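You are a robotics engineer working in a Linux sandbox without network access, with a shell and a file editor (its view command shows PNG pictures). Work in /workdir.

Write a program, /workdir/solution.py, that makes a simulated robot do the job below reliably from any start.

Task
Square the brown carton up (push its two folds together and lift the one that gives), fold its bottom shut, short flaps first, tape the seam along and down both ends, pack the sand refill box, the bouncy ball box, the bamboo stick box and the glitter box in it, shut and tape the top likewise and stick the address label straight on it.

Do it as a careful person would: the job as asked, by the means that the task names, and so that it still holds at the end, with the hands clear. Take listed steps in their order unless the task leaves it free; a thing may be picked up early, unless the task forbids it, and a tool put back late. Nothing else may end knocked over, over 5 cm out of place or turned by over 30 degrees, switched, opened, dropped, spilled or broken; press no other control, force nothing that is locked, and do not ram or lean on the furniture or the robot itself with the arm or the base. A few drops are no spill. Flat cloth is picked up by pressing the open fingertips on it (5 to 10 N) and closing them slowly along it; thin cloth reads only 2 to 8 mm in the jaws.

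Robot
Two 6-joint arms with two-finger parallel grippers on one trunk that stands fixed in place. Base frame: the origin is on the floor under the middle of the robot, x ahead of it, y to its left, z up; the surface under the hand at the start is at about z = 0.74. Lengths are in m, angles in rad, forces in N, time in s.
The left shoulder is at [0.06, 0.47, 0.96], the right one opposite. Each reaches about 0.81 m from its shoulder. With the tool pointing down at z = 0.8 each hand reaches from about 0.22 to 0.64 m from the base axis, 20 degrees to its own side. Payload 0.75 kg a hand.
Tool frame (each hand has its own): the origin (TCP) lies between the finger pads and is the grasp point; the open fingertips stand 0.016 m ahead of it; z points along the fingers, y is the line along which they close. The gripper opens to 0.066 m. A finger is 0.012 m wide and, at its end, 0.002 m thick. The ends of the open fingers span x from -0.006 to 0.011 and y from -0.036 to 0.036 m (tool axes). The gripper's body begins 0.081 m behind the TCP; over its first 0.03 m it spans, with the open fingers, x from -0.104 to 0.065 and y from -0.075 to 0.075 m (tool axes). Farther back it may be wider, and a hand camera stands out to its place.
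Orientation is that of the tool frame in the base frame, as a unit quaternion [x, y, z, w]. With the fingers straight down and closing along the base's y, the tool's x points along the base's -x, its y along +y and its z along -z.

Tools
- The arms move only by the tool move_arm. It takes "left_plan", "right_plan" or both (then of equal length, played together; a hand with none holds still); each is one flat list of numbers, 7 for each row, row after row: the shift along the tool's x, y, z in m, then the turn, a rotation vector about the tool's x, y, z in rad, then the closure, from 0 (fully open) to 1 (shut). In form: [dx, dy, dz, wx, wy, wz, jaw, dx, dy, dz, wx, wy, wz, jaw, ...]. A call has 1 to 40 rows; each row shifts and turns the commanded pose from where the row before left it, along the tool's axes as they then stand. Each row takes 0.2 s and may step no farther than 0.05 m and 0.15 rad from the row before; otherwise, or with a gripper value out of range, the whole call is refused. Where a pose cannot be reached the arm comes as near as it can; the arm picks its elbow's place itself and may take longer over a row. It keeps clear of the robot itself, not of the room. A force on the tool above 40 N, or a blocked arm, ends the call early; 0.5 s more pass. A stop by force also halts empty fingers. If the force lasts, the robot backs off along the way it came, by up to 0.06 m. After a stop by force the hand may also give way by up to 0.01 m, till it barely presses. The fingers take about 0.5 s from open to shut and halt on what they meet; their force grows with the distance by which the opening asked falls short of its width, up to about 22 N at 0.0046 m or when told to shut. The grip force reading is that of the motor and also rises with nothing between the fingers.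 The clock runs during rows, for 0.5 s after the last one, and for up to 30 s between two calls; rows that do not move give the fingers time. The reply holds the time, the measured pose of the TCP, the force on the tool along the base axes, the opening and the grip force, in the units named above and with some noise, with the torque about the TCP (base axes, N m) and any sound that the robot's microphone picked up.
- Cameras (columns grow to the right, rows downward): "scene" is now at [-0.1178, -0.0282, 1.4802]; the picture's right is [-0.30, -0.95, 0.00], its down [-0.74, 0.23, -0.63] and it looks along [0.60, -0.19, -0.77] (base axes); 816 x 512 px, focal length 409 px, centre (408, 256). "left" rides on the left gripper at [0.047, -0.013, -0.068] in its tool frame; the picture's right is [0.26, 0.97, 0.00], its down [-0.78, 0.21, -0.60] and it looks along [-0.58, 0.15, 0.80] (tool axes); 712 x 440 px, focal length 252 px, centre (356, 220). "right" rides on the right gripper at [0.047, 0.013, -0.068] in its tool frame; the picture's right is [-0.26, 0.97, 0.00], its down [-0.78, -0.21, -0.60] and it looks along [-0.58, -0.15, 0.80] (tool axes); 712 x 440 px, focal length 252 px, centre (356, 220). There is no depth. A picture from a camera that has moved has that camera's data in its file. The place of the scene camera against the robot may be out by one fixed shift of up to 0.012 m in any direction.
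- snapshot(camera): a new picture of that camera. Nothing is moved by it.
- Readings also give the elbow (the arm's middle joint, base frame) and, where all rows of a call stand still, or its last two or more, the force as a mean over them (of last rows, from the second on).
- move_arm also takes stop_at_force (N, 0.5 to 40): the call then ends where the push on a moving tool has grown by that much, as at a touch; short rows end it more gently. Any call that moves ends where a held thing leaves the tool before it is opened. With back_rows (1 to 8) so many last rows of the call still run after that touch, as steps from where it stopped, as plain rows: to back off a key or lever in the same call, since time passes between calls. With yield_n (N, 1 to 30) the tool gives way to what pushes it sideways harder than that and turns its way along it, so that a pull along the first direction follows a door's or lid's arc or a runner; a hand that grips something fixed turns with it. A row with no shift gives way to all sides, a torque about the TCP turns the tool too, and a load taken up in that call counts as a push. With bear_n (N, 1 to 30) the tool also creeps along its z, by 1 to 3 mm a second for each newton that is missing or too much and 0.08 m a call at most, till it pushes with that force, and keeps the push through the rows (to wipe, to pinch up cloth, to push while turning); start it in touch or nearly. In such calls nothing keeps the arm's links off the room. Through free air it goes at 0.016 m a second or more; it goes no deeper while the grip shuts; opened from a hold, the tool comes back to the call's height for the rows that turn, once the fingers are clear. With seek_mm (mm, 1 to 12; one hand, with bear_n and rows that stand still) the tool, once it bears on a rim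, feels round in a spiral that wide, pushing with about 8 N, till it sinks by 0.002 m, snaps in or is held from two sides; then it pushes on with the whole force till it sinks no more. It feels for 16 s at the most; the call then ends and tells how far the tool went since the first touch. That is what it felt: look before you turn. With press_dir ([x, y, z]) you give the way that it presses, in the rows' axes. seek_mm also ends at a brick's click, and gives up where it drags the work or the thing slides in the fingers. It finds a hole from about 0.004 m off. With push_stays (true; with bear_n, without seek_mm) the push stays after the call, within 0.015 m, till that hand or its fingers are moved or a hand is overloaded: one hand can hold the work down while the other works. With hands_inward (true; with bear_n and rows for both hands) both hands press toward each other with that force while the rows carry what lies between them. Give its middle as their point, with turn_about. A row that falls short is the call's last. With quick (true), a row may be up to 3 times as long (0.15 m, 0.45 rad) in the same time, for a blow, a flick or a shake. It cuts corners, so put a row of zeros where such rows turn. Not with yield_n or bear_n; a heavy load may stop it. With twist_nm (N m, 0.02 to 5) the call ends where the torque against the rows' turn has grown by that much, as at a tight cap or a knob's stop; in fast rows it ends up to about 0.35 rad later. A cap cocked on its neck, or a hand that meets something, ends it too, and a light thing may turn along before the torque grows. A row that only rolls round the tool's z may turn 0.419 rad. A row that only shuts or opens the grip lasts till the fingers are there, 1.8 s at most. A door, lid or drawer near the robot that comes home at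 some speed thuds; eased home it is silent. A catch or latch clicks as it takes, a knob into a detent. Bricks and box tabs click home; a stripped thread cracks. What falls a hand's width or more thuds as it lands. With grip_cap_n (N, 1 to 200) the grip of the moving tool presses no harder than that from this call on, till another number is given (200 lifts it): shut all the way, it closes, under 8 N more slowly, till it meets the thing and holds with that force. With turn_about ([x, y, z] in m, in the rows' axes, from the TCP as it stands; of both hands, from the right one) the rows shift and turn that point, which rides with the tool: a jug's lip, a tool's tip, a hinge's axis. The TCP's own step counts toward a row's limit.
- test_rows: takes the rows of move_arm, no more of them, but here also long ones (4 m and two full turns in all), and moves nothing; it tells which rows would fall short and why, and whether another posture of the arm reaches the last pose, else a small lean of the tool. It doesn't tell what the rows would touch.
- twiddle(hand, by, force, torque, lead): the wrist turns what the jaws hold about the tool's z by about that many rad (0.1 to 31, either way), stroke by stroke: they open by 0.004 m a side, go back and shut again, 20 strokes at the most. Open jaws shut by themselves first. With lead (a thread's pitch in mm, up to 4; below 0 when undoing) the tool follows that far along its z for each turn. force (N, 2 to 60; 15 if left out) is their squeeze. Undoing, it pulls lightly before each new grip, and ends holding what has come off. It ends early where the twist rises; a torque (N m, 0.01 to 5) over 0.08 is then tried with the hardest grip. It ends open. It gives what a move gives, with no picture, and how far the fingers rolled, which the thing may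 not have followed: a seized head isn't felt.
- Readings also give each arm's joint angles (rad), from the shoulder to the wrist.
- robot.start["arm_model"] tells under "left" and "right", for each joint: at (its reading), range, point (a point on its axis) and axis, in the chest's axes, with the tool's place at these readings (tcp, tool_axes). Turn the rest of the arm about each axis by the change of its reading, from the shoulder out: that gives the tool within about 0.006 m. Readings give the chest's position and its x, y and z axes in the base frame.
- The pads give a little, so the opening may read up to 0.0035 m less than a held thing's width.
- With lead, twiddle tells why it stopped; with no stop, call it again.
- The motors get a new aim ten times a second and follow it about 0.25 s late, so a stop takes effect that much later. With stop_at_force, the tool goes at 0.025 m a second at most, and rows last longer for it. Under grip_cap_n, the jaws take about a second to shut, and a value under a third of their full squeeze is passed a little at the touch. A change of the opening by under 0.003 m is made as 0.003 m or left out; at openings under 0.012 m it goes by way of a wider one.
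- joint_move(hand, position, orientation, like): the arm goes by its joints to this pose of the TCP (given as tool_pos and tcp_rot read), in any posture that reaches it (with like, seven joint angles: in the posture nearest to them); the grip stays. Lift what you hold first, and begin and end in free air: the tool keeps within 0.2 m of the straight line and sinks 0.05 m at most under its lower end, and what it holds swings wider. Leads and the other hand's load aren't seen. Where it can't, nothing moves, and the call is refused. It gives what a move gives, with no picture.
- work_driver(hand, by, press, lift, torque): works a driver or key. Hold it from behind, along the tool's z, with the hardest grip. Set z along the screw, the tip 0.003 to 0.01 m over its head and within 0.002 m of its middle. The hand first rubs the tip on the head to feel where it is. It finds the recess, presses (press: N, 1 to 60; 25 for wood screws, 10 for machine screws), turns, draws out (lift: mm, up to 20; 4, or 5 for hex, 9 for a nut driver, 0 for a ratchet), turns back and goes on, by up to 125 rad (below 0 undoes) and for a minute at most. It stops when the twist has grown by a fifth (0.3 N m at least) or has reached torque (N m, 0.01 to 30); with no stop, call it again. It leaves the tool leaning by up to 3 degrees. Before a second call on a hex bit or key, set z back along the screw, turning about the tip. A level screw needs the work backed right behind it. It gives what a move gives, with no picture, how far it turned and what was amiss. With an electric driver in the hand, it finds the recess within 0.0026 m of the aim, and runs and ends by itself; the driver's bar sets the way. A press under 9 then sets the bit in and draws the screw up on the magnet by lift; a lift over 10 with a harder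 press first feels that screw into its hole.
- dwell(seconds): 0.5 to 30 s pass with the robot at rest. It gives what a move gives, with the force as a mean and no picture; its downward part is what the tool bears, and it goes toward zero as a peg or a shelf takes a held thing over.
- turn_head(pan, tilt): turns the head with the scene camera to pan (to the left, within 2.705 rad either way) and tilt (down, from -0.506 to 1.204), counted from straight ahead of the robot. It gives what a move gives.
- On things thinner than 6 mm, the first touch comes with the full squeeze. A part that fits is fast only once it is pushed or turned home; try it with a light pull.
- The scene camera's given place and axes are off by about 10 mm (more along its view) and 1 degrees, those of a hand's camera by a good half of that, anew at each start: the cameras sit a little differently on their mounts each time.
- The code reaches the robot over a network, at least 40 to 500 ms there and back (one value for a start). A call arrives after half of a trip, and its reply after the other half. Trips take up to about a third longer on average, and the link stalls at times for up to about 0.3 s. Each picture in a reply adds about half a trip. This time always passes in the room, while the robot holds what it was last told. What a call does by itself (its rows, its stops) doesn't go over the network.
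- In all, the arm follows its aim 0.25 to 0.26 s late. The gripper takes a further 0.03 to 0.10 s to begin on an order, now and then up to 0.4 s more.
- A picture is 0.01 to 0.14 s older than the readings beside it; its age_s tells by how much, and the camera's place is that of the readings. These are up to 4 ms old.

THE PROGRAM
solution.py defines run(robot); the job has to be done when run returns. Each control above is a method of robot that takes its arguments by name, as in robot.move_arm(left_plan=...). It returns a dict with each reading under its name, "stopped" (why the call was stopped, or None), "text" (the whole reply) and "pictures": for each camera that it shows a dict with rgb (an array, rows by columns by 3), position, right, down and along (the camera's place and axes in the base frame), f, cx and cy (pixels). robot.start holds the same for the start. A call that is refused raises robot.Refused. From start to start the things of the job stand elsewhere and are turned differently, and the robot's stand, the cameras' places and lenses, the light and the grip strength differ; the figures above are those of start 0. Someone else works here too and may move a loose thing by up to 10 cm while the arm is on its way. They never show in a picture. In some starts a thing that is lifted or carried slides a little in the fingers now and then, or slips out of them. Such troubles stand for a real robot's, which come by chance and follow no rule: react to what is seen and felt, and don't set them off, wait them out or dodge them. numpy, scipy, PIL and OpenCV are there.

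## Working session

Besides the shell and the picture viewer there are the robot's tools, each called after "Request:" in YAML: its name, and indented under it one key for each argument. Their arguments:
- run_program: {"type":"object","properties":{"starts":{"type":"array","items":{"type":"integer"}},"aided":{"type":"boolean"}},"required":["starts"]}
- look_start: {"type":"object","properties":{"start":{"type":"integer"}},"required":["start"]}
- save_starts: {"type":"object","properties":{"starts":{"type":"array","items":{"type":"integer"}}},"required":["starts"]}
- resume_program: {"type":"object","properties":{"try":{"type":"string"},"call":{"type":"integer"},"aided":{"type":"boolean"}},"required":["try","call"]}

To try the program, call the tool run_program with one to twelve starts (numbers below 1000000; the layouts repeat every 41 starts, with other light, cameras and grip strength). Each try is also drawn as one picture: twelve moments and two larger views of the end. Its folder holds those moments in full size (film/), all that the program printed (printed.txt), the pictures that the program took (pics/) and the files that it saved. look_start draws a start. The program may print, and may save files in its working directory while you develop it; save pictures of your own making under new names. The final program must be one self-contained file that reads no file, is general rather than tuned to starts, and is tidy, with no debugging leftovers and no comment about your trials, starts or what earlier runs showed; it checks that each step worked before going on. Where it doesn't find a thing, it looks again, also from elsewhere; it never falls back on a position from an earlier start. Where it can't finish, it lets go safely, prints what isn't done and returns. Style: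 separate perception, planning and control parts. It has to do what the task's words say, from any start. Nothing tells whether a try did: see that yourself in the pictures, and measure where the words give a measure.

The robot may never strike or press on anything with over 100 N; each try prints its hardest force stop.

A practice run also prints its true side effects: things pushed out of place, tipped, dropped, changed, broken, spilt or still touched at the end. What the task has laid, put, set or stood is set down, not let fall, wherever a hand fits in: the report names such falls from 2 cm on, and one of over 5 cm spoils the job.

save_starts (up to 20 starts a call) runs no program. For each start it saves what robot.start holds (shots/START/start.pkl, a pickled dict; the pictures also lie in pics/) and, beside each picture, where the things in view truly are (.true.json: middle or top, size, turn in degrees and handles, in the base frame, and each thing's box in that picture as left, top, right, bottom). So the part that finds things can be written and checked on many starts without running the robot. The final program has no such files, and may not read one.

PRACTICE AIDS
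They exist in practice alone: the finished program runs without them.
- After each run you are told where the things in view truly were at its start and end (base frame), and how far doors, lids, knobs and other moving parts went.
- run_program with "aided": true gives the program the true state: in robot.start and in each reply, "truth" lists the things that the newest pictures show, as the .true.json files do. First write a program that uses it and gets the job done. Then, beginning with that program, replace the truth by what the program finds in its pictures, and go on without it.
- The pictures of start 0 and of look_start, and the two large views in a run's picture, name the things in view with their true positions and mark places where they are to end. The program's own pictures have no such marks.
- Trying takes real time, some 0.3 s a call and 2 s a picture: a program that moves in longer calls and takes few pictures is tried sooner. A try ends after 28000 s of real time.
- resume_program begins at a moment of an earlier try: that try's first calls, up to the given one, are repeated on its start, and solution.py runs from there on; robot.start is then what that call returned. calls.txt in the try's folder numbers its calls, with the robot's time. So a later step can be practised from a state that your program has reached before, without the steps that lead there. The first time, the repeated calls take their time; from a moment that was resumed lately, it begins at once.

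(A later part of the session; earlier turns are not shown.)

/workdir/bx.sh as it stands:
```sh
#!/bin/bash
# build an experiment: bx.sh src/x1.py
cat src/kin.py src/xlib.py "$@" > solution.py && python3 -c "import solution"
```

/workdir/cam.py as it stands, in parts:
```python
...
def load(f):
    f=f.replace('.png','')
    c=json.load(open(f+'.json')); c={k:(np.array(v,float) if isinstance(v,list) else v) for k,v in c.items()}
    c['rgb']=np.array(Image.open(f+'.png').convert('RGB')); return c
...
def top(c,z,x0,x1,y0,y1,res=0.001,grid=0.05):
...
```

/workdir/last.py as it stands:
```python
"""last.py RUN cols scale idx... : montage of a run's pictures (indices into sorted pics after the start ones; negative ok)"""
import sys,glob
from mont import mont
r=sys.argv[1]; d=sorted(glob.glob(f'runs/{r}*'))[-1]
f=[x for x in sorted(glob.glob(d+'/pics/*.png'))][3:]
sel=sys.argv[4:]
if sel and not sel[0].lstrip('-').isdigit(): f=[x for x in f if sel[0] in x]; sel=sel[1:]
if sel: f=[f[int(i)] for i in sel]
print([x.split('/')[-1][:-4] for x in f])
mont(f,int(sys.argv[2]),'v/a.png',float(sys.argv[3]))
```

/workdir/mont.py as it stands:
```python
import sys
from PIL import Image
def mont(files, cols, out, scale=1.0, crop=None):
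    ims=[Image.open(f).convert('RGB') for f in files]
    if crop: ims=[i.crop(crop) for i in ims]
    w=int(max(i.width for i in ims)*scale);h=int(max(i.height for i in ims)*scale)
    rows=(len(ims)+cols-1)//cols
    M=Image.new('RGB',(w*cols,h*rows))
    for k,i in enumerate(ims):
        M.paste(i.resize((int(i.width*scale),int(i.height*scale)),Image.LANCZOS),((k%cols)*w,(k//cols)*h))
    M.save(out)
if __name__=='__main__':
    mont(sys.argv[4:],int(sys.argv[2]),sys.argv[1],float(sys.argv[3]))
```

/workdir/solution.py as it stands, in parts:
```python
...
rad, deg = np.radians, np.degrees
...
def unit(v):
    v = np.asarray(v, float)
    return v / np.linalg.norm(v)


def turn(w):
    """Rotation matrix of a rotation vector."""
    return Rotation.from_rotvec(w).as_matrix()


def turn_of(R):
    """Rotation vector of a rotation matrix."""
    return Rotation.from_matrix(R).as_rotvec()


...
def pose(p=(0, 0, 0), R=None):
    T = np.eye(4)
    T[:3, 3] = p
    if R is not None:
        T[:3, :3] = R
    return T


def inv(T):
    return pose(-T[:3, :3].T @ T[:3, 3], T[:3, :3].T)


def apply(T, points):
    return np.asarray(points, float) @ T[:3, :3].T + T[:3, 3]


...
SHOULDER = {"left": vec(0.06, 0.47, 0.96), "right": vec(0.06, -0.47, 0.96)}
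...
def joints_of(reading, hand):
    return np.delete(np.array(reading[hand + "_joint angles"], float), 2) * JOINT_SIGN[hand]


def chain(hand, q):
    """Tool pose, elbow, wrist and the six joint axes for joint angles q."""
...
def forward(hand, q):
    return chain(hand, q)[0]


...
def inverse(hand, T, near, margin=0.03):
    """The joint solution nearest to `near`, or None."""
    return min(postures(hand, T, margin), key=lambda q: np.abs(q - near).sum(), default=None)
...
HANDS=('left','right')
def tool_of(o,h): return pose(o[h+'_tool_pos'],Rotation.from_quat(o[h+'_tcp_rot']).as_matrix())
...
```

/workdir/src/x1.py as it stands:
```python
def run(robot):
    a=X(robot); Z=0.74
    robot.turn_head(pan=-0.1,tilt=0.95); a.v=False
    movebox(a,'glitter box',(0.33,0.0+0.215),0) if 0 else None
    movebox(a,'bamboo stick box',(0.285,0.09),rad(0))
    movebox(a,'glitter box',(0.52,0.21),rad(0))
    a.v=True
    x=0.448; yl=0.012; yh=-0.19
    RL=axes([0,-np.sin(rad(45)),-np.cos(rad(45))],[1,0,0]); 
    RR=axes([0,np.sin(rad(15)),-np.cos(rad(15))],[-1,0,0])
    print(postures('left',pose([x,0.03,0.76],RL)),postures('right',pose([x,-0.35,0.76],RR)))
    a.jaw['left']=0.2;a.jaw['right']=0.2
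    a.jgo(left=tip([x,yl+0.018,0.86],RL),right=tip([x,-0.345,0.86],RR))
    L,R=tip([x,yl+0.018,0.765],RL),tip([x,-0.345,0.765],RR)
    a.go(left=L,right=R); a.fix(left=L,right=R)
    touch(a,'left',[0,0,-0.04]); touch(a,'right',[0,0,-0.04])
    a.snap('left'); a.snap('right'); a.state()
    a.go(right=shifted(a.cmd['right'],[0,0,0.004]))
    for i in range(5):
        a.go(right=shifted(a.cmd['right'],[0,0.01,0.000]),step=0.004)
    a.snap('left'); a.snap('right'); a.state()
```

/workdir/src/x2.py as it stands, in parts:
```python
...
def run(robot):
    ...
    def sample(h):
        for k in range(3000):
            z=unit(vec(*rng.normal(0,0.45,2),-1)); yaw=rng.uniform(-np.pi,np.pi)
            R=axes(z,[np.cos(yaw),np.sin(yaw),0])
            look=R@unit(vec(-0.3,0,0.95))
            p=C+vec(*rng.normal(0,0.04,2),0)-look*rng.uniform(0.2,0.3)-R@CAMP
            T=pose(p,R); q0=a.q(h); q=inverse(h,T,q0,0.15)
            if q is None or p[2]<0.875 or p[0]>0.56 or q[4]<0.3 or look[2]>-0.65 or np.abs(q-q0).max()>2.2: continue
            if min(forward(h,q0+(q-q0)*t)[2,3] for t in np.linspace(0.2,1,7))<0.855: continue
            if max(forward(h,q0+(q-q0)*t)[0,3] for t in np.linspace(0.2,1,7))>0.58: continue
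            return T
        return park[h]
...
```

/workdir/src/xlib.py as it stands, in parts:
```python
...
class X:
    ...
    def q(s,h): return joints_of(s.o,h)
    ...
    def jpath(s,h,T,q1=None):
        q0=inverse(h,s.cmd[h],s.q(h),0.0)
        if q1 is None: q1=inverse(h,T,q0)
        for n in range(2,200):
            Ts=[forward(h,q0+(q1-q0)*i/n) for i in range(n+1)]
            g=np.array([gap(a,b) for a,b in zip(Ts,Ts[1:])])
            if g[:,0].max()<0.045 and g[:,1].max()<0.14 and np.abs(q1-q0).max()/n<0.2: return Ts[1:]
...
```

```bash
cd /workdir; python3 - <<'E'
s=open('/workdir/src/xlib.py').read()
s=s.replace("        if q1 is None: q1","        if q0 is None: q0=s.q(h)\n        if q1 is None: q1")
open('/workdir/src/xlib.py','w').write(s)
s=open('/workdir/src/x2.py').read()
s=s.replace("q[4]<0.3","q[4]<0.3 or q[2]<0.65")
open('/workdir/src/x2.py','w').write(s)
E
./bx.sh src/x2.py; timeout 100 python3 mock.py 12; rm -f sysid.pkl
```

```text
mock t 123 calls 61
```

Request:
run_program:
  starts: [12,21,24]

```text
start 12: the program ran to its end; ended at 122 s after 84 calls; force stops 0; side effects: none; picture: runs/009_start12/film.png
truly, at the start (base frame, m): brown carton middle [0.448, -0.09, 0.742], turned -90.0 degrees; sand refill box middle [0.334, 0.169, 0.758], turned -137.0 degrees; brown carton inside top [0.403, -0.09, 0.813], turned -90.0 degrees; bouncy ball box middle [0.451, 0.213, 0.757], turned 78.0 degrees; bamboo stick box middle [0.372, 0.082, 0.755], turned -92.0 degrees; glitter box middle [0.512, 0.047, 0.756], turned 73.0 degrees; address label middle [0.608, 0.13, 0.815], turned -90.0 degrees; brown carton back wall middle [0.448, -0.23, 0.751], turned to 178.0 degrees (shut 90.0, open 0.0);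 brown carton back bottom flap middle [0.362, -0.23, 0.751], turned to 0.0 degrees (shut 90.0, open 0.0); brown carton back top flap middle [0.534, -0.23, 0.751], turned to 0.0 degrees (shut 90.0, open 0.0); brown carton front bottom flap middle [0.362, -0.09, 0.742], turned to 0.0 degrees (shut 90.0, open 0.0); brown carton left wall middle [0.448, -0.06, 0.748], turned to 2.0 degrees (shut 90.0, open 0.0); brown carton left bottom flap middle [0.366, -0.06, 0.748], turned to 0.0 degrees (shut 90.0, open 0.0); brown carton front top flap middle [0.534, -0.09, 0.742], turned to 0.0 degrees (shut 90.0, open 0.0); brown carton left top flap middle [0.53, -0.06, 0.748], turned to 0.0 degrees (shut 90.0, open 0.0); red tape gun middle [0.472, -0.453, 0.769], turned 5.0 degrees
truly, at the end (base frame, m): brown carton middle [0.448, -0.09, 0.742], turned -90.0 degrees; sand refill box middle [0.334, 0.169, 0.758], turned -137.0 degrees; brown carton inside top [0.403, -0.09, 0.813], turned -90.0 degrees; bouncy ball box middle [0.451, 0.213, 0.757], turned 78.0 degrees; bamboo stick box middle [0.372, 0.082, 0.755], turned -92.0 degrees; glitter box middle [0.512, 0.047, 0.756], turned 73.0 degrees; address label middle [0.608, 0.13, 0.815], turned -90.0 degrees; red tape gun middle [0.472, -0.453, 0.769], turned 5.0 degrees; brown carton right bottom flap middle [0.366, -0.26, 0.744], turned to -0.0 degrees (shut 90.0, open 0.0); brown carton back bottom flap middle [0.362, -0.23, 0.751], turned to 0.0 degrees (shut 90.0, open 0.0); brown carton right wall middle [0.448, -0.26, 0.744], turned to 2.0 degrees (shut 90.0, open 0.0); yellow face cloth middle [0.511, -0.725, 0.755], its own corners [[0.469, -0.723, 0.742], [0.468, -0.834, 0.745], [0.561, -0.834, 0.743], [0.6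, -0.689, 0.743]], 47% lying open; brown carton back wall middle [0.448, -0.23, 0.751], turned to 178.0 degrees (shut 90.0, open 0.0); brown carton back top flap middle [0.534, -0.23, 0.751], turned to 0.0 degrees (shut 90.0, open 0.0); label feeder middle [0.634, 0.13, 0.777], turned -90.0 degrees
truly, parts that move: brown carton back wall turns from 90 (shut) to 0 (open) degrees: 178 at the start, 178 to 178 on the way, 178 at the end; brown carton back bottom flap turns from 90 (shut) to 0 (open) degrees: 0 at the start, 0 to 0 on the way, 0 at the end; brown carton back top flap turns from 90 (shut) to 0 (open) degrees: 0 at the start, 0 to 0 on the way, 0 at the end; brown carton front bottom flap turns from 90 (shut) to 0 (open) degrees: 0 at the start, 0 to 0 on the way, 0 at the end; brown carton left wall turns from 90 (shut) to 0 (open) degrees: 2 at the start, 2 to 2 on the way, 2 at the end; brown carton left bottom flap turns from 90 (shut) to 0 (open) degrees: 0 at the start, 0 to 0 on the way, 0 at the end; brown carton front top flap turns from 90 (shut) to 0 (open) degrees: 0 at the start, 0 to 0 on the way, 0 at the end; brown carton left top flap turns from 90 (shut) to 0 (open) degrees: 0 at the start, 0 to 0 on the way, 0 at the end

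start 21: the program ran to its end; ended at 126 s after 84 calls; force stops 0; side effects: none; picture: runs/009_start21/film.png
truly, at the start (base frame, m): brown carton middle [0.448, -0.09, 0.742], turned -90.0 degrees; sand refill box middle [0.336, 0.212, 0.758], turned 81.0 degrees; brown carton inside top [0.403, -0.09, 0.813], turned -90.0 degrees; bouncy ball box middle [0.512, 0.194, 0.757], turned -61.0 degrees; bamboo stick box middle [0.328, 0.066, 0.755], turned -128.0 degrees; glitter box middle [0.506, 0.055, 0.756], turned 129.0 degrees; address label middle [0.608, 0.13, 0.815], turned -90.0 degrees; brown carton left bottom flap middle [0.366, -0.06, 0.748], turned to 0.0 degrees (shut 90.0, open 0.0); brown carton front bottom flap middle [0.362, -0.09, 0.742], turned to 0.0 degrees (shut 90.0, open 0.0); brown carton back bottom flap middle [0.362, -0.23, 0.751], turned to 0.0 degrees (shut 90.0, open 0.0); brown carton left wall middle [0.448, -0.06, 0.748], turned to 2.0 degrees (shut 90.0, open 0.0); label feeder middle [0.634, 0.13, 0.777], turned -90.0 degrees; brown carton back wall middle [0.448, -0.23, 0.751], turned to 178.0 degrees (shut 90.0, open 0.0); brown carton left top flap middle [0.53, -0.06, 0.748], turned to 0.0 degrees (shut 90.0, open 0.0); brown carton front top flap middle [0.534, -0.09, 0.742], turned to 0.0 degrees (shut 90.0, open 0.0); brown carton back top flap middle [0.534, -0.23, 0.751], turned to 0.0 degrees (shut 90.0, open 0.0)
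truly, at the end (base frame, m): brown carton middle [0.448, -0.09, 0.742], turned -90.0 degrees; sand refill box middle [0.336, 0.212, 0.758], turned 81.0 degrees; brown carton inside top [0.403, -0.09, 0.813], turned -90.0 degrees; bouncy ball box middle [0.512, 0.194, 0.757], turned -61.0 degrees; bamboo stick box middle [0.328, 0.066, 0.755], turned -128.0 degrees; glitter box middle [0.506, 0.055, 0.756], turned 129.0 degrees; address label middle [0.608, 0.13, 0.815], turned -90.0 degrees; red tape gun middle [0.472, -0.453, 0.769], turned 5.0 degrees; brown carton right bottom flap middle [0.366, -0.26, 0.744], turned to -0.0 degrees (shut 90.0, open 0.0); brown carton right wall middle [0.448, -0.26, 0.744], turned to 2.0 degrees (shut 90.0, open 0.0); brown carton back bottom flap middle [0.362, -0.23, 0.751], turned to 0.0 degrees (shut 90.0, open 0.0); yellow face cloth middle [0.511, -0.724, 0.755], its own corners [[0.469, -0.723, 0.742], [0.468, -0.834, 0.745], [0.561, -0.834, 0.743], [0.6, -0.688, 0.743]], 47% lying open; brown carton back wall middle [0.448, -0.23, 0.751], turned to 178.0 degrees (shut 90.0, open 0.0); brown carton back top flap middle [0.534, -0.23, 0.751], turned to 0.0 degrees (shut 90.0, open 0.0); label feeder middle [0.634, 0.13, 0.777], turned -90.0 degrees
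truly, parts that move: brown carton left bottom flap turns from 90 (shut) to 0 (open) degrees: 0 at the start, 0 to 0 on the way, 0 at the end; brown carton front bottom flap turns from 90 (shut) to 0 (open) degrees: 0 at the start, 0 to 0 on the way, 0 at the end; brown carton back bottom flap turns from 90 (shut) to 0 (open) degrees: 0 at the start, 0 to 0 on the way, 0 at the end; brown carton left wall turns from 90 (shut) to 0 (open) degrees: 2 at the start, 2 to 2 on the way, 2 at the end; brown carton back wall turns from 90 (shut) to 0 (open) degrees: 178 at the start, 178 to 178 on the way, 178 at the end; brown carton left top flap turns from 90 (shut) to 0 (open) degrees: 0 at the start, 0 to 0 on the way, 0 at the end; brown carton front top flap turns from 90 (shut) to 0 (open) degrees: 0 at the start, 0 to 0 on the way, 0 at the end; brown carton back top flap turns from 90 (shut) to 0 (open) degrees: 0 at the start, 0 to 0 on the way, 0 at the end

start 24: the program ran to its end; ended at 125 s after 84 calls; force stops 0; side effects: none; picture: runs/009_start24/film.png
truly, at the start (base frame, m): brown carton middle [0.448, -0.09, 0.742], turned -90.0 degrees; sand refill box middle [0.348, 0.175, 0.758], turned -92.0 degrees; brown carton inside top [0.403, -0.09, 0.813], turned -90.0 degrees; bouncy ball box middle [0.461, 0.144, 0.757], turned 96.0 degrees; bamboo stick box middle [0.348, 0.085, 0.755], turned -92.0 degrees; glitter box middle [0.516, 0.074, 0.756], turned -83.0 degrees; address label middle [0.608, 0.13, 0.815], turned -90.0 degrees; brown carton front bottom flap middle [0.362, -0.09, 0.742], turned to 0.0 degrees (shut 90.0, open 0.0); brown carton left bottom flap middle [0.366, -0.06, 0.748], turned to 0.0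 degrees (shut 90.0, open 0.0); brown carton back bottom flap middle [0.362, -0.23, 0.751], turned to 0.0 degrees (shut 90.0, open 0.0); brown carton left wall middle [0.448, -0.06, 0.748], turned to 2.0 degrees (shut 90.0, open 0.0); brown carton back wall middle [0.448, -0.23, 0.751], turned to 178.0 degrees (shut 90.0, open 0.0); brown carton left top flap middle [0.53, -0.06, 0.748], turned to 0.0 degrees (shut 90.0, open 0.0); brown carton front top flap middle [0.534, -0.09, 0.742], turned to 0.0 degrees (shut 90.0, open 0.0); brown carton back top flap middle [0.534, -0.23, 0.751], turned to 0.0 degrees (shut 90.0, open 0.0); red tape gun middle [0.472, -0.453, 0.769], turned 5.0 degrees
truly, at the end (base frame, m): brown carton middle [0.448, -0.09, 0.742], turned -90.0 degrees; sand refill box middle [0.348, 0.175, 0.758], turned -92.0 degrees; brown carton inside top [0.403, -0.09, 0.813], turned -90.0 degrees; bouncy ball box middle [0.461, 0.144, 0.757], turned 96.0 degrees; bamboo stick box middle [0.348, 0.085, 0.755], turned -92.0 degrees; glitter box middle [0.516, 0.074, 0.756], turned -83.0 degrees; address label middle [0.608, 0.13, 0.815], turned -90.0 degrees; red tape gun middle [0.472, -0.453, 0.769], turned 5.0 degrees; brown carton right bottom flap middle [0.366, -0.26, 0.744], turned to -0.0 degrees (shut 90.0, open 0.0); brown carton back bottom flap middle [0.362, -0.23, 0.751], turned to 0.0 degrees (shut 90.0, open 0.0); brown carton right wall middle [0.448, -0.26, 0.744], turned to 2.0 degrees (shut 90.0, open 0.0); yellow face cloth middle [0.511, -0.725, 0.755], its own corners [[0.469, -0.723, 0.742], [0.468, -0.834, 0.745], [0.561, -0.834, 0.743], [0.6, -0.689, 0.743]], 47% lying open; brown carton back wall middle [0.448, -0.23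, 0.751], turned to 178.0 degrees (shut 90.0, open 0.0); brown carton back top flap middle [0.534, -0.23, 0.751], turned to 0.0 degrees (shut 90.0, open 0.0); label feeder middle [0.634, 0.13, 0.777], turned -90.0 degrees
truly, parts that move: brown carton front bottom flap turns from 90 (shut) to 0 (open) degrees: 0 at the start, 0 to 0 on the way, 0 at the end; brown carton left bottom flap turns from 90 (shut) to 0 (open) degrees: 0 at the start, 0 to 0 on the way, 0 at the end; brown carton back bottom flap turns from 90 (shut) to 0 (open) degrees: 0 at the start, 0 to 0 on the way, 0 at the end; brown carton left wall turns from 90 (shut) to 0 (open) degrees: 2 at the start, 2 to 2 on the way, 2 at the end; brown carton back wall turns from 90 (shut) to 0 (open) degrees: 178 at the start, 178 to 178 on the way, 178 at the end; brown carton left top flap turns from 90 (shut) to 0 (open) degrees: 0 at the start, 0 to 0 on the way, 0 at the end; brown carton front top flap turns from 90 (shut) to 0 (open) degrees: 0 at the start, 0 to 0 on the way, 0 at the end; brown carton back top flap turns from 90 (shut) to 0 (open) degrees: 0 at the start, 0 to 0 on the way, 0 at the end
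```

```bash
cd /workdir; find . -name "sysid.pkl"
```

```text
./runs/009_start24/sysid.pkl
./runs/009_start21/sysid.pkl
./runs/009_start12/sysid.pkl
```

```bash
cd /workdir; cat > an1.py <<'E'
from solution import *
import glob
for d in sorted(glob.glob('runs/009*')):
    log,rec=pickle.load(open(d+'/sysid.pkl','rb'))
    for h in HANDS:
        prev=None; rows=[]
        for cmd,o in log:
            qm=joints_of(o,h); qc=inverse(h,cmd[h],qm,-0.1)
            if prev is not None and np.abs(qc-prev).max()>1e-6: rows.append((qc-prev,qm-qc,qc))
            prev=qc
        D=np.array([r[0] for r in rows]);E=np.array([r[1] for r in rows])*1000
        out=''
        for j in range(6):
            p=E[D[:,j]>0.06,j];n=E[D[:,j]<-0.06,j]
            out+=' | %4.0f~%-2.0f %4.0f~%-2.0f'%(p.mean(),p.std(),n.mean(),n.std())
        print(d[-2:],h[0],out)
        if d.endswith('12') and h=='left':
            for r in rows[:16]: print('   ',np.round(r[0]*1000).astype(int),np.round(r[1]*1000).astype(int),r[2][1:3].round(2))
E
python3 an1.py; python3 last.py 009_start12 6 0.42
```

```text
12 l  |   -5~2     1~3  |  -11~2    32~8  |   -7~5     3~7  |   -1~5     6~4  |   -1~6     8~3  |   -7~5     6~3 
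    [ -538   943 -1138   132  -143  1238] [  2 -14  13   2   8  -2] [0.79 0.81]
    [ -9 -11  46   5 -33 -15] [  4   1 -13   4  11   4] [0.77 0.86]
    [-1 -6 10  0 -4 -1] [  3   7 -15   3  12   5] [0.77 0.87]
    [ -2 -34  38   1  -4  -3] [  2  41 -16   4  12   3] [0.73 0.91]
    [   19  -116   196  -218  -114 -2048] [ -4  41 -19   3  14   8] [0.62 1.1 ]
    [ 328  220  -35 -827  103 1007] [ -5 -10  -3  12   1 -13] [0.84 1.07]
    [-246  -29 -259  919  123 -658] [ 3 24  1 -6  2  4] [0.81 0.81]
    [ -3  -8  27   1 -19  -3] [  0  32 -17   0  16   0] [0.8  0.84]
    [-11 -14  21   3  -7 -11] [  5  43 -18  -1  14   3] [0.79 0.86]
    [  22   47 -123   -6   76   23] [ -5  -1 -11   3   8  -5] [0.83 0.73]
    [-332  -15  133  671   16 2141] [ 0 17 -5  4  3 -8] [0.82 0.87]
    [ 161  -70  224 -501 -530 1032] [ -4  36  -5  12   6 -12] [0.75 1.09]
    [  -34   176  -373    77   427 -1483] [  2 -10   5   0  -6   8] [0.93 0.72]
    [ 46 -20  43 -10 -34  41] [-6 10 -9  3  8 -3] [0.91 0.76]
    [   7  -58  162    9 -102  -21] [-6 35 -8 -1  9  4] [0.85 0.92]
    [  1 -31  83   7 -51 -14] [-5 31 -3  1  7  2] [0.82 1.01]
12 r  |   -2~4     4~1  |  -11~4    16~1  |   -9~6     8~6  |   -9~2    -1~10 |   -1~7    13~5  |   -5~3     8~7 
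21 l  |   -4~2    -1~3  |   -6~4    31~7  |   -6~5    -2~8  |    2~7    12~5  |   -0~9    10~7  |   -9~2     3~5 
21 r  |   -4~5    -1~7  |  -13~6    21~6  |   -7~7     6~5  |   -2~2     8~10 |   -1~3    10~2  |   -9~5     1~10
24 l  |   -5~3     2~1  |  -12~4    31~8  |   -6~3     5~11 |   -2~5    11~5  |   -1~9     6~4  |   -6~6     5~3 
24 r  |   -4~2     1~2  |  -12~5    20~4  |   -8~6     9~3  |   -3~3     5~9  |   -3~3     5~1  |   -7~3     5~6 
['010_left', '012_left', '015_left', '021_left', '023_left', '028_left', '034_left', '037_left', '039_left', '045_left', '050_left', '060_right', '063_right', '065_right', '071_right', '074_right', '079_right', '085_right', '087_right', '090_right', '096_right', '101_right', '103_scene']
```

View /workdir/v/a.png

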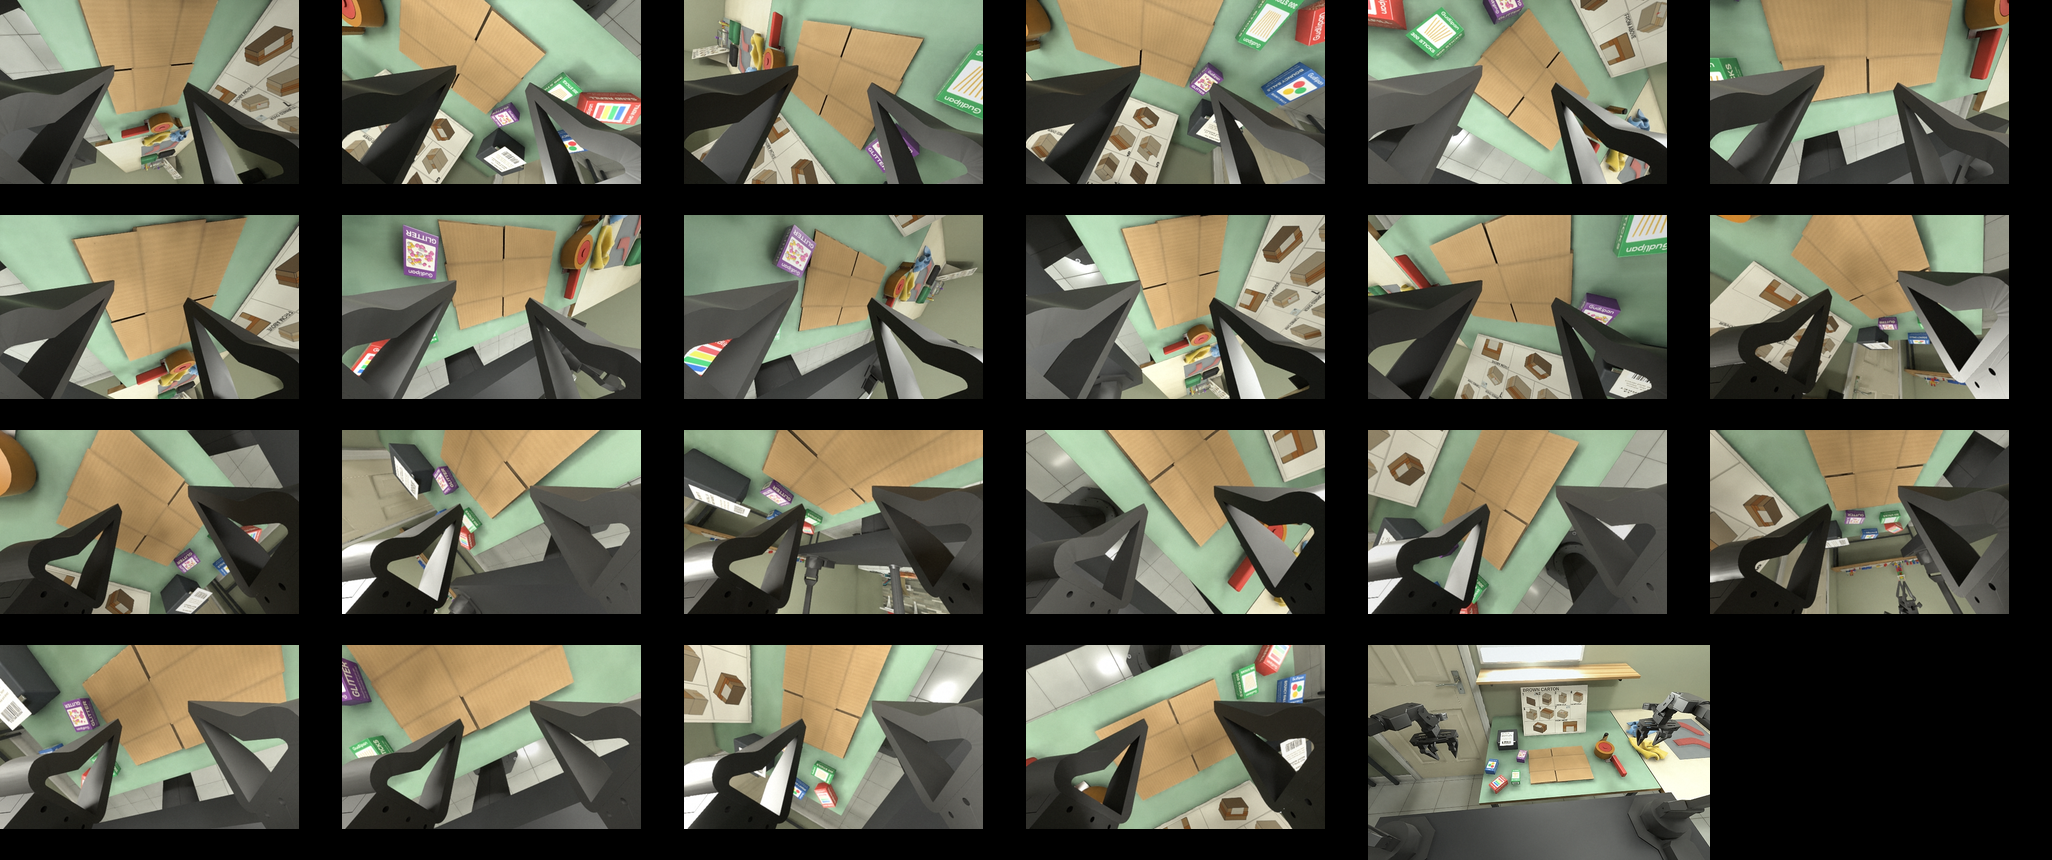

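```bash
cd /workdir; cat > an2.py <<'E'
from solution import *
from cam import *
import glob
ims=[]
for d in sorted(glob.glob('runs/009*')):
    log,rec=pickle.load(open(d+'/sysid.pkl','rb'))
    for i in (2,8,11,15,21):
        h,c,o=rec[i]
        im=top(c,0.752,0.28,0.62,-0.38,0.06,0.0011,None)
        pts=np.array([[(0.06-y)/0.0011,(0.62-x)/0.0011] for x,y in[(0.327,0.01),(0.569,0.01),(0.569,-0.33),(0.327,-0.33)]],np.int32)
        cv2.polylines(im,[pts],True,(255,0,0)); ims.append(im)
Image.fromarray(np.vstack([np.hstack(ims[k*5:k*5+5]) for k in range(3)])).save('v/a.png')
E
python3 an2.py
```

```text
(no output)
```

View /workdir/v/a.png

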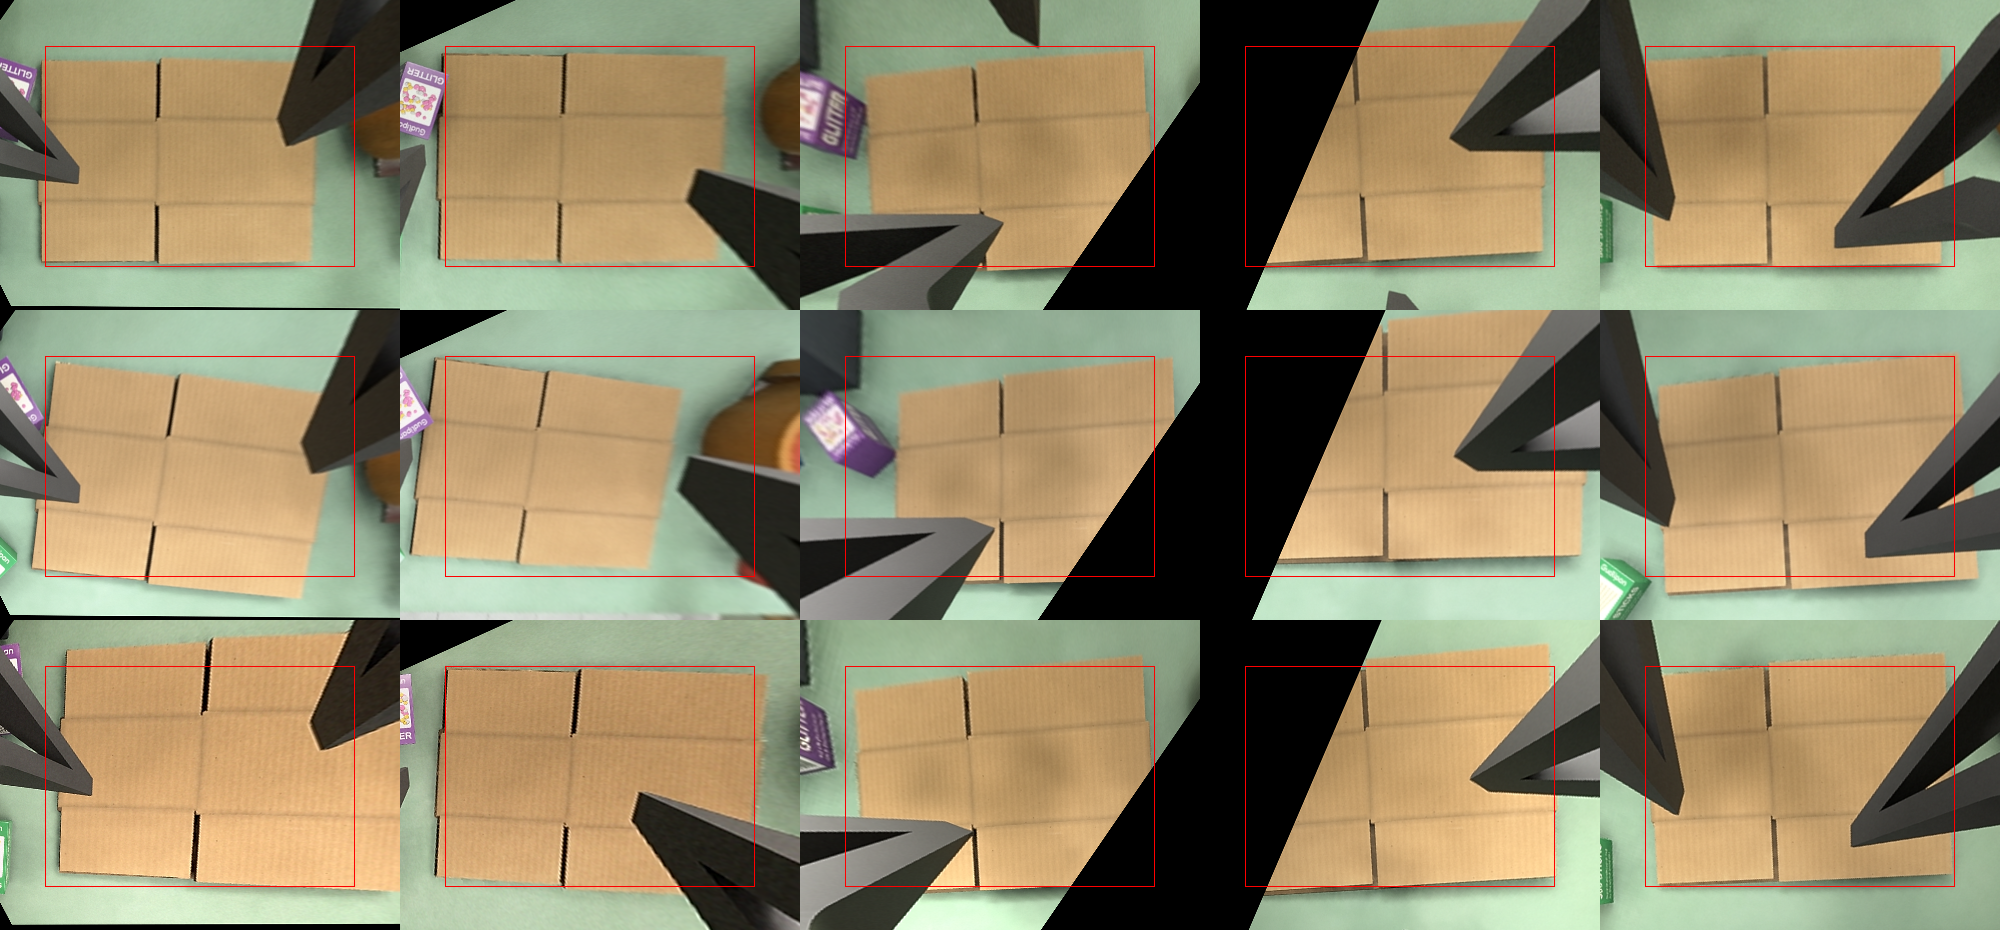

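```bash
cd /workdir; cat > an3.py <<'E'
from solution import *
from cam import *
from scipy.optimize import least_squares
from scipy.ndimage import map_coordinates, gaussian_filter
import glob
def campose(c): 
    R=np.array([c['right'],c['down'],c['along']]).T; u,s,v=np.linalg.svd(R); return pose(c['position'],u@v)
def pr(T,c,P):
    d=apply(inv(T),P); z=np.maximum(d[:,2],1e-3); return np.stack([c['cx']+c['f']*d[:,0]/z,c['cy']+c['f']*d[:,1]/z],1)
def model(m):
    a,b,yr,yl,ys,yw,ylw=m
    E=[((0.448+a,-0.14,.753),(0.448+a,-0.32,.753),(1,0,0)),((0.448-a,-0.14,.753),(0.448-a,-0.32,.753),(-1,0,0)),
       ((0.448+.055,yr,.753),(0.448+.115,yr,.753),(0,-1,0)),((0.448-.055,yr,.753),(0.448-.115,yr,.753),(0,-1,0)),
       ((0.448-.045,yw,.753),(0.448+.045,yw,.753),(0,-1,0)),
       ((0.448+.055,yl,.748),(0.448+.11,yl,.748),(0,1,0)),((0.448-.055,yl,.748),(0.448-.11,yl,.748),(0,1,0)),
       ((0.448+b,-0.12,.752),(0.448+b,0,.748),(1,0,0)),((0.448-b,-0.12,.752),(0.448-b,0,.748),(-1,0,0))]
    P=[];N=[];D=[]
    for p,q,n in E:
        p=np.array(p);q=np.array(q)
        for t in np.linspace(0,1,12): P.append(p+(q-p)*t);N.append(n);D.append(unit(q-p))
    return np.array(P),np.array(N,float),np.array(D)
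M0=[0.121,0.117,-0.327,0.004,0,-0.331,0]
def match(T,c,w,m=M0):
    P,N,D=model(m); uv=pr(T,c,P); t=pr(T,c,P+D*0.002)-uv; n=np.stack([t[:,1],-t[:,0]],1); n/=np.linalg.norm(n,axis=1)[:,None]
    n*=np.sign(((pr(T,c,P+N*0.002)-uv)*n).sum(1))[:,None]
    s=np.arange(-w-9,w+9.1,0.5); S=uv[:,None]+n[:,None]*s[None,:,None]
    im=c['im']; f=lambda I:map_coordinates(I,[S[...,1]-.5,S[...,0]-.5],order=1,cval=np.nan)
    B=f(im[...,0]-im[...,2]); C=f((im[...,0]-im[...,1])/(im[...,0]+im[...,1]+20))
    g=np.nan_to_num(B[:,16:-20]-B[:,20:-16]); ok=(C[:,10:-26]>0.04)&(C[:,36:]<-0.03)
    g=np.where(ok,g,0); i=g.argmax(1); good=g.max(1)>15
    return good,uv+n*s[i+18][:,None],n
out={}
for d in sorted(glob.glob('runs/009*')):
    log,rec=pickle.load(open(d+'/sysid.pkl','rb')); L=[]
    for h,c,o in rec:
        c['im']=gaussian_filter(c['rgb'].astype(float),(0.7,0.7,0)); T0=campose(c); x=np.zeros(6)
        F=lambda x:T0@pose(x[:3],turn(x[3:]))
        P=model(M0)[0]
        for w in (50,35,20,10,5):
            g,uv,n=match(F(x),c,w)
            r=least_squares(lambda x:np.r_[((pr(F(x),c,P[g])-uv[g])*n[g]).sum(1),x[:3]/0.01,x[3:]/0.05],x,loss='soft_l1',f_scale=w/10); x=r.x
        L.append((h,c,o,T0,g,uv,n,F(x)))
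    out[d]=L
for L in out.values():
    for l in L: l[1].pop('im');l[1].pop('rgb')
pickle.dump(out,open('v/cal.pkl','wb'))
for d,L in out.items():
    for h,c,o,T0,g,uv,n,T in L[::2]:
        if h=='scene': print(d[-2:],h,g.sum(),(T[:3,3]-T0[:3,3])*1000,deg(turn_of(T[:3,:3]@T0[:3,:3].T))); continue
        A=tool_of(o,h); B=T@inv(T0)@A; D=inv(A)@B
        if d.endswith('21'): print(h[0],g.sum(),'base',np.round((B[:3,3]-A[:3,3])*1000),deg(turn_of(B[:3,:3]@A[:3,:3].T)).round(1),'tool',np.round(D[:3,3]*1000),deg(turn_of(D[:3,:3])).round(1))
E
python3 an3.py; cat > an4.py <<'E'
exec(open('an3.py').read().split('out={}')[0])
out=pickle.load(open('v/cal.pkl','rb'))
def grav(h,q):
    T,e,w,ax=chain(h,q); S=SHOULDER[h]
    ms=[((S+e)/2,0.8),((e+w)/2,0.75),(w+0.09*T[:3,2]-0.015*T[:3,0],0.75)]
    org=[S,S,e,e,w,w]; first=[0,0,1,1,2,2]
    return np.array([sum(np.cross(p-org[j],[0,0,-9.81*m])@ax[j] for p,m in ms[first[j]:]) for j in range(6)])
def fit(use):
  tot=[]
  for d,L in out.items():
    for h in HANDS:
        S=[l for l in L if l[0]==h and l[4].sum()>35]
        pre=[(joints_of(o,h),inv(tool_of(o,h))@T0,grav(h,joints_of(o,h))) for _,c,o,T0,*r in S]
        P=model(M0)[0]
        sig=np.r_[[0.03]*6,[0.004]*3,[0.012]*3,[0.005]*3,[0.04]*3,[0.02]*6,[0.02]*6]*np.repeat(np.array(use)+1e-6,[6,6,6,6,6])
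        def res(x,full=True):
            x=x*sig; R=[]
            for (q,C,tau),(_,c,o,T0,g,uv,n,_) in zip(pre,S):
                dq=x[:6]+x[18:24]*tau+x[24:30]*np.tanh(tau/0.05)
                T=tool_of(o,h)@inv(forward(h,q))@forward(h,q+dq)@pose(x[12:15],turn(x[15:18]))@C@pose(x[6:9],turn(x[9:12]))
                R.append(((pr(T,c,P[g])-uv[g])*n[g]).sum(1))
            return np.concatenate(R)
        r=least_squares(lambda x:np.r_[res(x),x*2],np.zeros(30),loss='soft_l1'); x=r.x*sig*1000
        print(d[-2:],h[0],'med px %.2f'%np.median(np.abs(res(r.x))),*[np.round(x[k*6:k*6+6]).astype(int) for k in range(5) if use[k]])
for use in ([1,1,0,0,0],[0,1,1,0,0],[1,1,1,0,0],[1,1,1,1,1]): print(use); fit(use)
E
timeout 500 python3 an4.py
```

```text
12 scene 96 [ 4.7   14.615 -1.485] [ 0.055  0.323 -0.697]
l 74 base [-0. -7.  1.] [-6.3  3.3  4.4] tool [-7.  2.  0.] [ 1.  -5.2 -6.5]
l 92 base [ 8. -5.  4.] [-2.4  2.6  6.3] tool [-7. -7. -2.] [ 4.4 -2.2 -5.3]
l 72 base [ -5.  -5. -11.] [-6.6  3.2  3. ] tool [-12.  -1.   5.] [-0.8 -4.8 -6.3]
l 70 base [-1. -6. -0.] [-6.2  3.   4.8] tool [-7.  1.  0.] [ 0.8 -4.9 -6.8]
l 104 base [-3. -6.  4.] [-5.7  3.1  6.2] tool [-2.  7. -1.] [-3.3  0.9 -8.2]
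l 55 base [ 5. -8.  6.] [-4.1  2.3  6.5] tool [-9. -6. -2.] [ 3.2 -2.5 -6.9]
r 66 base [ 3. 13. -9.] [ 2.1 -2.  -2.7] tool [-14.   4.   7.] [-0.1 -3.4  2. ]
r 49 base [-8. 12. -6.] [ 1.  -2.1 -3. ] tool [-10.  -5.  11.] [2.7 2.  1.7]
r 60 base [ -9.  23. -30.] [ 3.  -1.2 -1.3] tool [-38.  -6.   8.] [ 1.2 -1.   3.1]
r 47 base [-8. 12. -7.] [ 3.  -0.8 -0.8] tool [-13.  -9.   4.] [2.7 0.1 1.7]
r 50 base [-11.  23. -18.] [ 3.1 -1.6 -1. ] tool [-30.   0.   7.] [ 2.4 -1.4  2.5]
21 scene 100 [23.958  4.417 -3.092] [ 0.723  0.662 -0.459]
24 scene 108 [ 17.48  -15.709  -1.674] [-0.144  0.479 -2.031]
[1, 1, 0, 0, 0]
12 l med px 0.38 [ 16  -1 -12 -50  15  20] [-1 -3  3  0  2 12]
12 r med px 0.37 [-14   0  -7  31  20   2] [ -2   8  -5 -11 -14  -3]
21 l med px 0.67 [ 11  -9   5 -67 -28 -71] [  0   1   5 -16   2  -2]
21 r med px 1.23 [  8 -13  26  13 -66  30] [ 2  1  8 -5  3 13]
24 l med px 0.59 [ -9   8 -17  41  20 -82] [ 7 -3  3  0 -1 -4]
24 r med px 0.44 [-13  -4   1  24   4  24] [-2 -4 -1 -9 -3  3]
[0, 1, 1, 0, 0]
12 l med px 3.76 [-1  0  1 -3 -2  8] [  1  -5  -2   2   1 -18]
12 r med px 3.10 [-2  5  0 -2 -6 10] [ -3  -2  -7 -14   3  23]
21 l med px 7.66 [ 0  1 -3 -7  2 -1] [   6   -6  -10   32  -52 -135]
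21 r med px 6.31 [-2  1  4  1  0  1] [-15 -14  -1 -48 -22   8]
24 l med px 3.95 [   -1    -6     4     2     2 -1001] [   3    6    1 -573  179  744]
24 r med px 2.21 [-1 -2  0 -1 -2 28] [  4  -2   1  -2 -18  18]
[1, 1, 1, 0, 0]
12 l med px 0.37 [ 16  -1 -11 -50  15   9] [ 0 -1  0  1 -1  2] [ 0  0  3 -8  1 18]
12 r med px 0.37 [-14   0  -7  31  20   2] [-1  3 -1 -2 -2  0] [-2 -3 -6 14 -7  4]
21 l med px 0.67 [ 11  -9   5 -67 -28 -15] [ 0  1  2 -2  2 -1] [ -3   1   2  -4 -13 -56]
21 r med px 1.24 [  8 -13  25  13 -66  11] [ 0  0  4  0 -1  2] [-4  0  3 -8 -7 25]
24 l med px 0.58 [ -9   8 -16  41  19 -16] [ 1 -2  0  1  0 -1] [  2   6   3   2  -2 -68]
24 r med px 0.43 [-13  -4   1  24   4   8] [-1 -2 -1  1 -1  2] [ 2 -1  1  4 -9 17]
[1, 1, 1, 1, 1]
12 l med px 0.40 [ 16   0 -13 -50  13   9] [-1 -1  1  1 -1  1] [ 0  0  4 -8  1 19] [ 0 -1  4  9  0  0] [ 0  0 -5 -3 -3 -5]
12 r med px 0.33 [-14  -7  -6  32  19   2] [-1  3 -1 -1 -2  0] [-2 -3 -4 12 -5  4] [0 0 2 5 4 1] [ 0 -3 -2  1  0  2]
21 l med px 0.55 [  9  -8 -38 -64 -37 -15] [ 0  0  2 -2  1 -1] [ -3   2   2  -2 -16 -58] [  0   0  17   4 -43   0] [ 0 -3 -8 -2 11 -7]
21 r med px 0.62 [  5 -61  20  18 -71  11] [ 1  0 10 -1 -1  1] [-4  1  4 -4  2 25] [ 0  5  6 38 45  1] [ 0 -8  6 -2 -5  7]
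24 l med px 0.50 [ -9  11 -14  41  15 -16] [ 1 -1  0  0 -1 -1] [  2   6   4   3  -1 -68] [ 0 -1  2 16  6  1] [ 0  4 -5 -4  1 -4]
24 r med px 0.35 [-13  -6   5  24   5   8] [ 0 -1  0  1 -3  2] [ 2 -1  1  3 -8 17] [ 0  0 -2 -2 -6  0] [ 0 -3  2  2  2  2]
```

```bash
cd /workdir
cat > an5.py <<'E'
from solution import *
import glob
def grav(h,q):
    T,e,w,ax=chain(h,q); S=SHOULDER[h]
    ms=[((S+e)/2,0.8),((e+w)/2,0.75),(w+0.09*T[:3,2]-0.015*T[:3,0],0.75)]
    org=[S,S,e,e,w,w]; first=[0,0,1,1,2,2]
    return np.array([sum(np.cross(p-org[j],[0,0,-9.81*m])@ax[j] for p,m in ms[first[j]:]) for j in range(6)])
rows=[]
for d in sorted(glob.glob('runs/009*')):
    log,rec=pickle.load(open(d+'/sysid.pkl','rb'))
    for h in HANDS:
        prev=None
        for cmd,o in log:
            qm=joints_of(o,h); qc=inverse(h,cmd[h],qm,-0.1)
            if prev is not None and np.abs(qc-prev[0]).max()>1e-6: rows.append((qm-prev[1],qm-qc,grav(h,qm),np.ones(6)*np.abs(qc-prev[0]).max()))
            prev=qc,qm
R=np.array(rows)
for j in range(6):
    for s in (1,-1):
      for slow in (0,1):
        m=(R[:,0,j]*s>0.008)&((R[:,3,j]<0.13)==slow)
        if m.sum()<4: continue
        A=np.c_[np.ones(m.sum()),R[m,2,j]]; c=np.linalg.lstsq(A,R[m,1,j]*1000,rcond=1e-3)[0]
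        print(j,s,'slow' if slow else 'fast',m.sum(),'mean %.1f'%(R[m,1,j].mean()*1000),c.round(1),'sd %.1f'%(A@c-R[m,1,j]*1000).std(),'tau',R[m,2,j].min().round(1),R[m,2,j].max().round(1))
E
python3 an5.py
```

```text
0 1 fast 43 mean -3.6 [-3.6  0. ] sd 3.3 tau 0.0 0.0
0 1 slow 12 mean -3.5 [-3.5  0. ] sd 1.7 tau 0.0 0.0
0 -1 fast 30 mean 1.1 [1.1 0. ] sd 3.9 tau 0.0 0.0
0 -1 slow 15 mean 2.7 [2.7 0. ] sd 2.5 tau 0.0 0.0
1 1 fast 32 mean -8.9 [-40.4   4.4] sd 9.9 tau 4.3 8.7
1 1 slow 8 mean -6.7 [-32.5   3.3] sd 5.3 tau 7.2 8.4
1 -1 fast 37 mean 25.8 [4.9 3.5] sd 6.5 tau 3.0 8.5
1 -1 slow 14 mean 29.8 [-9.6  5.7] sd 3.2 tau 5.6 8.4
2 1 fast 42 mean -7.3 [-23.5   5. ] sd 5.2 tau 2.6 3.5
2 1 slow 24 mean -12.3 [-0.4 -3.5] sd 6.5 tau 3.0 3.6
2 -1 fast 33 mean 4.8 [ 40.2 -10.9] sd 8.1 tau 2.7 3.6
2 -1 slow 26 mean 4.5 [23.4 -5.7] sd 4.7 tau 3.1 3.5
3 1 fast 36 mean -2.7 [-3.1 -4.9] sd 5.4 tau -0.3 0.3
3 1 slow 13 mean -0.5 [ -0.3 -16.9] sd 2.9 tau -0.3 0.2
3 -1 fast 36 mean 6.9 [ 7.1 -1.6] sd 8.8 tau -0.1 0.4
4 1 fast 35 mean -1.4 [-1.5  2.3] sd 6.4 tau -0.2 0.2
4 1 slow 32 mean 1.1 [0.9 2.1] sd 3.6 tau -0.1 0.3
4 -1 fast 36 mean 8.7 [8.1 3.3] sd 4.9 tau -0.0 0.3
4 -1 slow 15 mean 9.6 [8.9 3.3] sd 5.1 tau -0.1 0.3
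5 1 fast 27 mean -7.2 [-7.5 51.8] sd 4.3 tau -0.1 0.0
5 1 slow 22 mean -3.2 [ -3.2 -23. ] sd 3.3 tau -0.0 0.0
5 -1 fast 46 mean 4.4 [  4.4 -26.7] sd 6.6 tau -0.1 0.1
5 -1 slow 26 mean 3.0 [  2.8 -15.6] sd 3.4 tau -0.0 0.0
```

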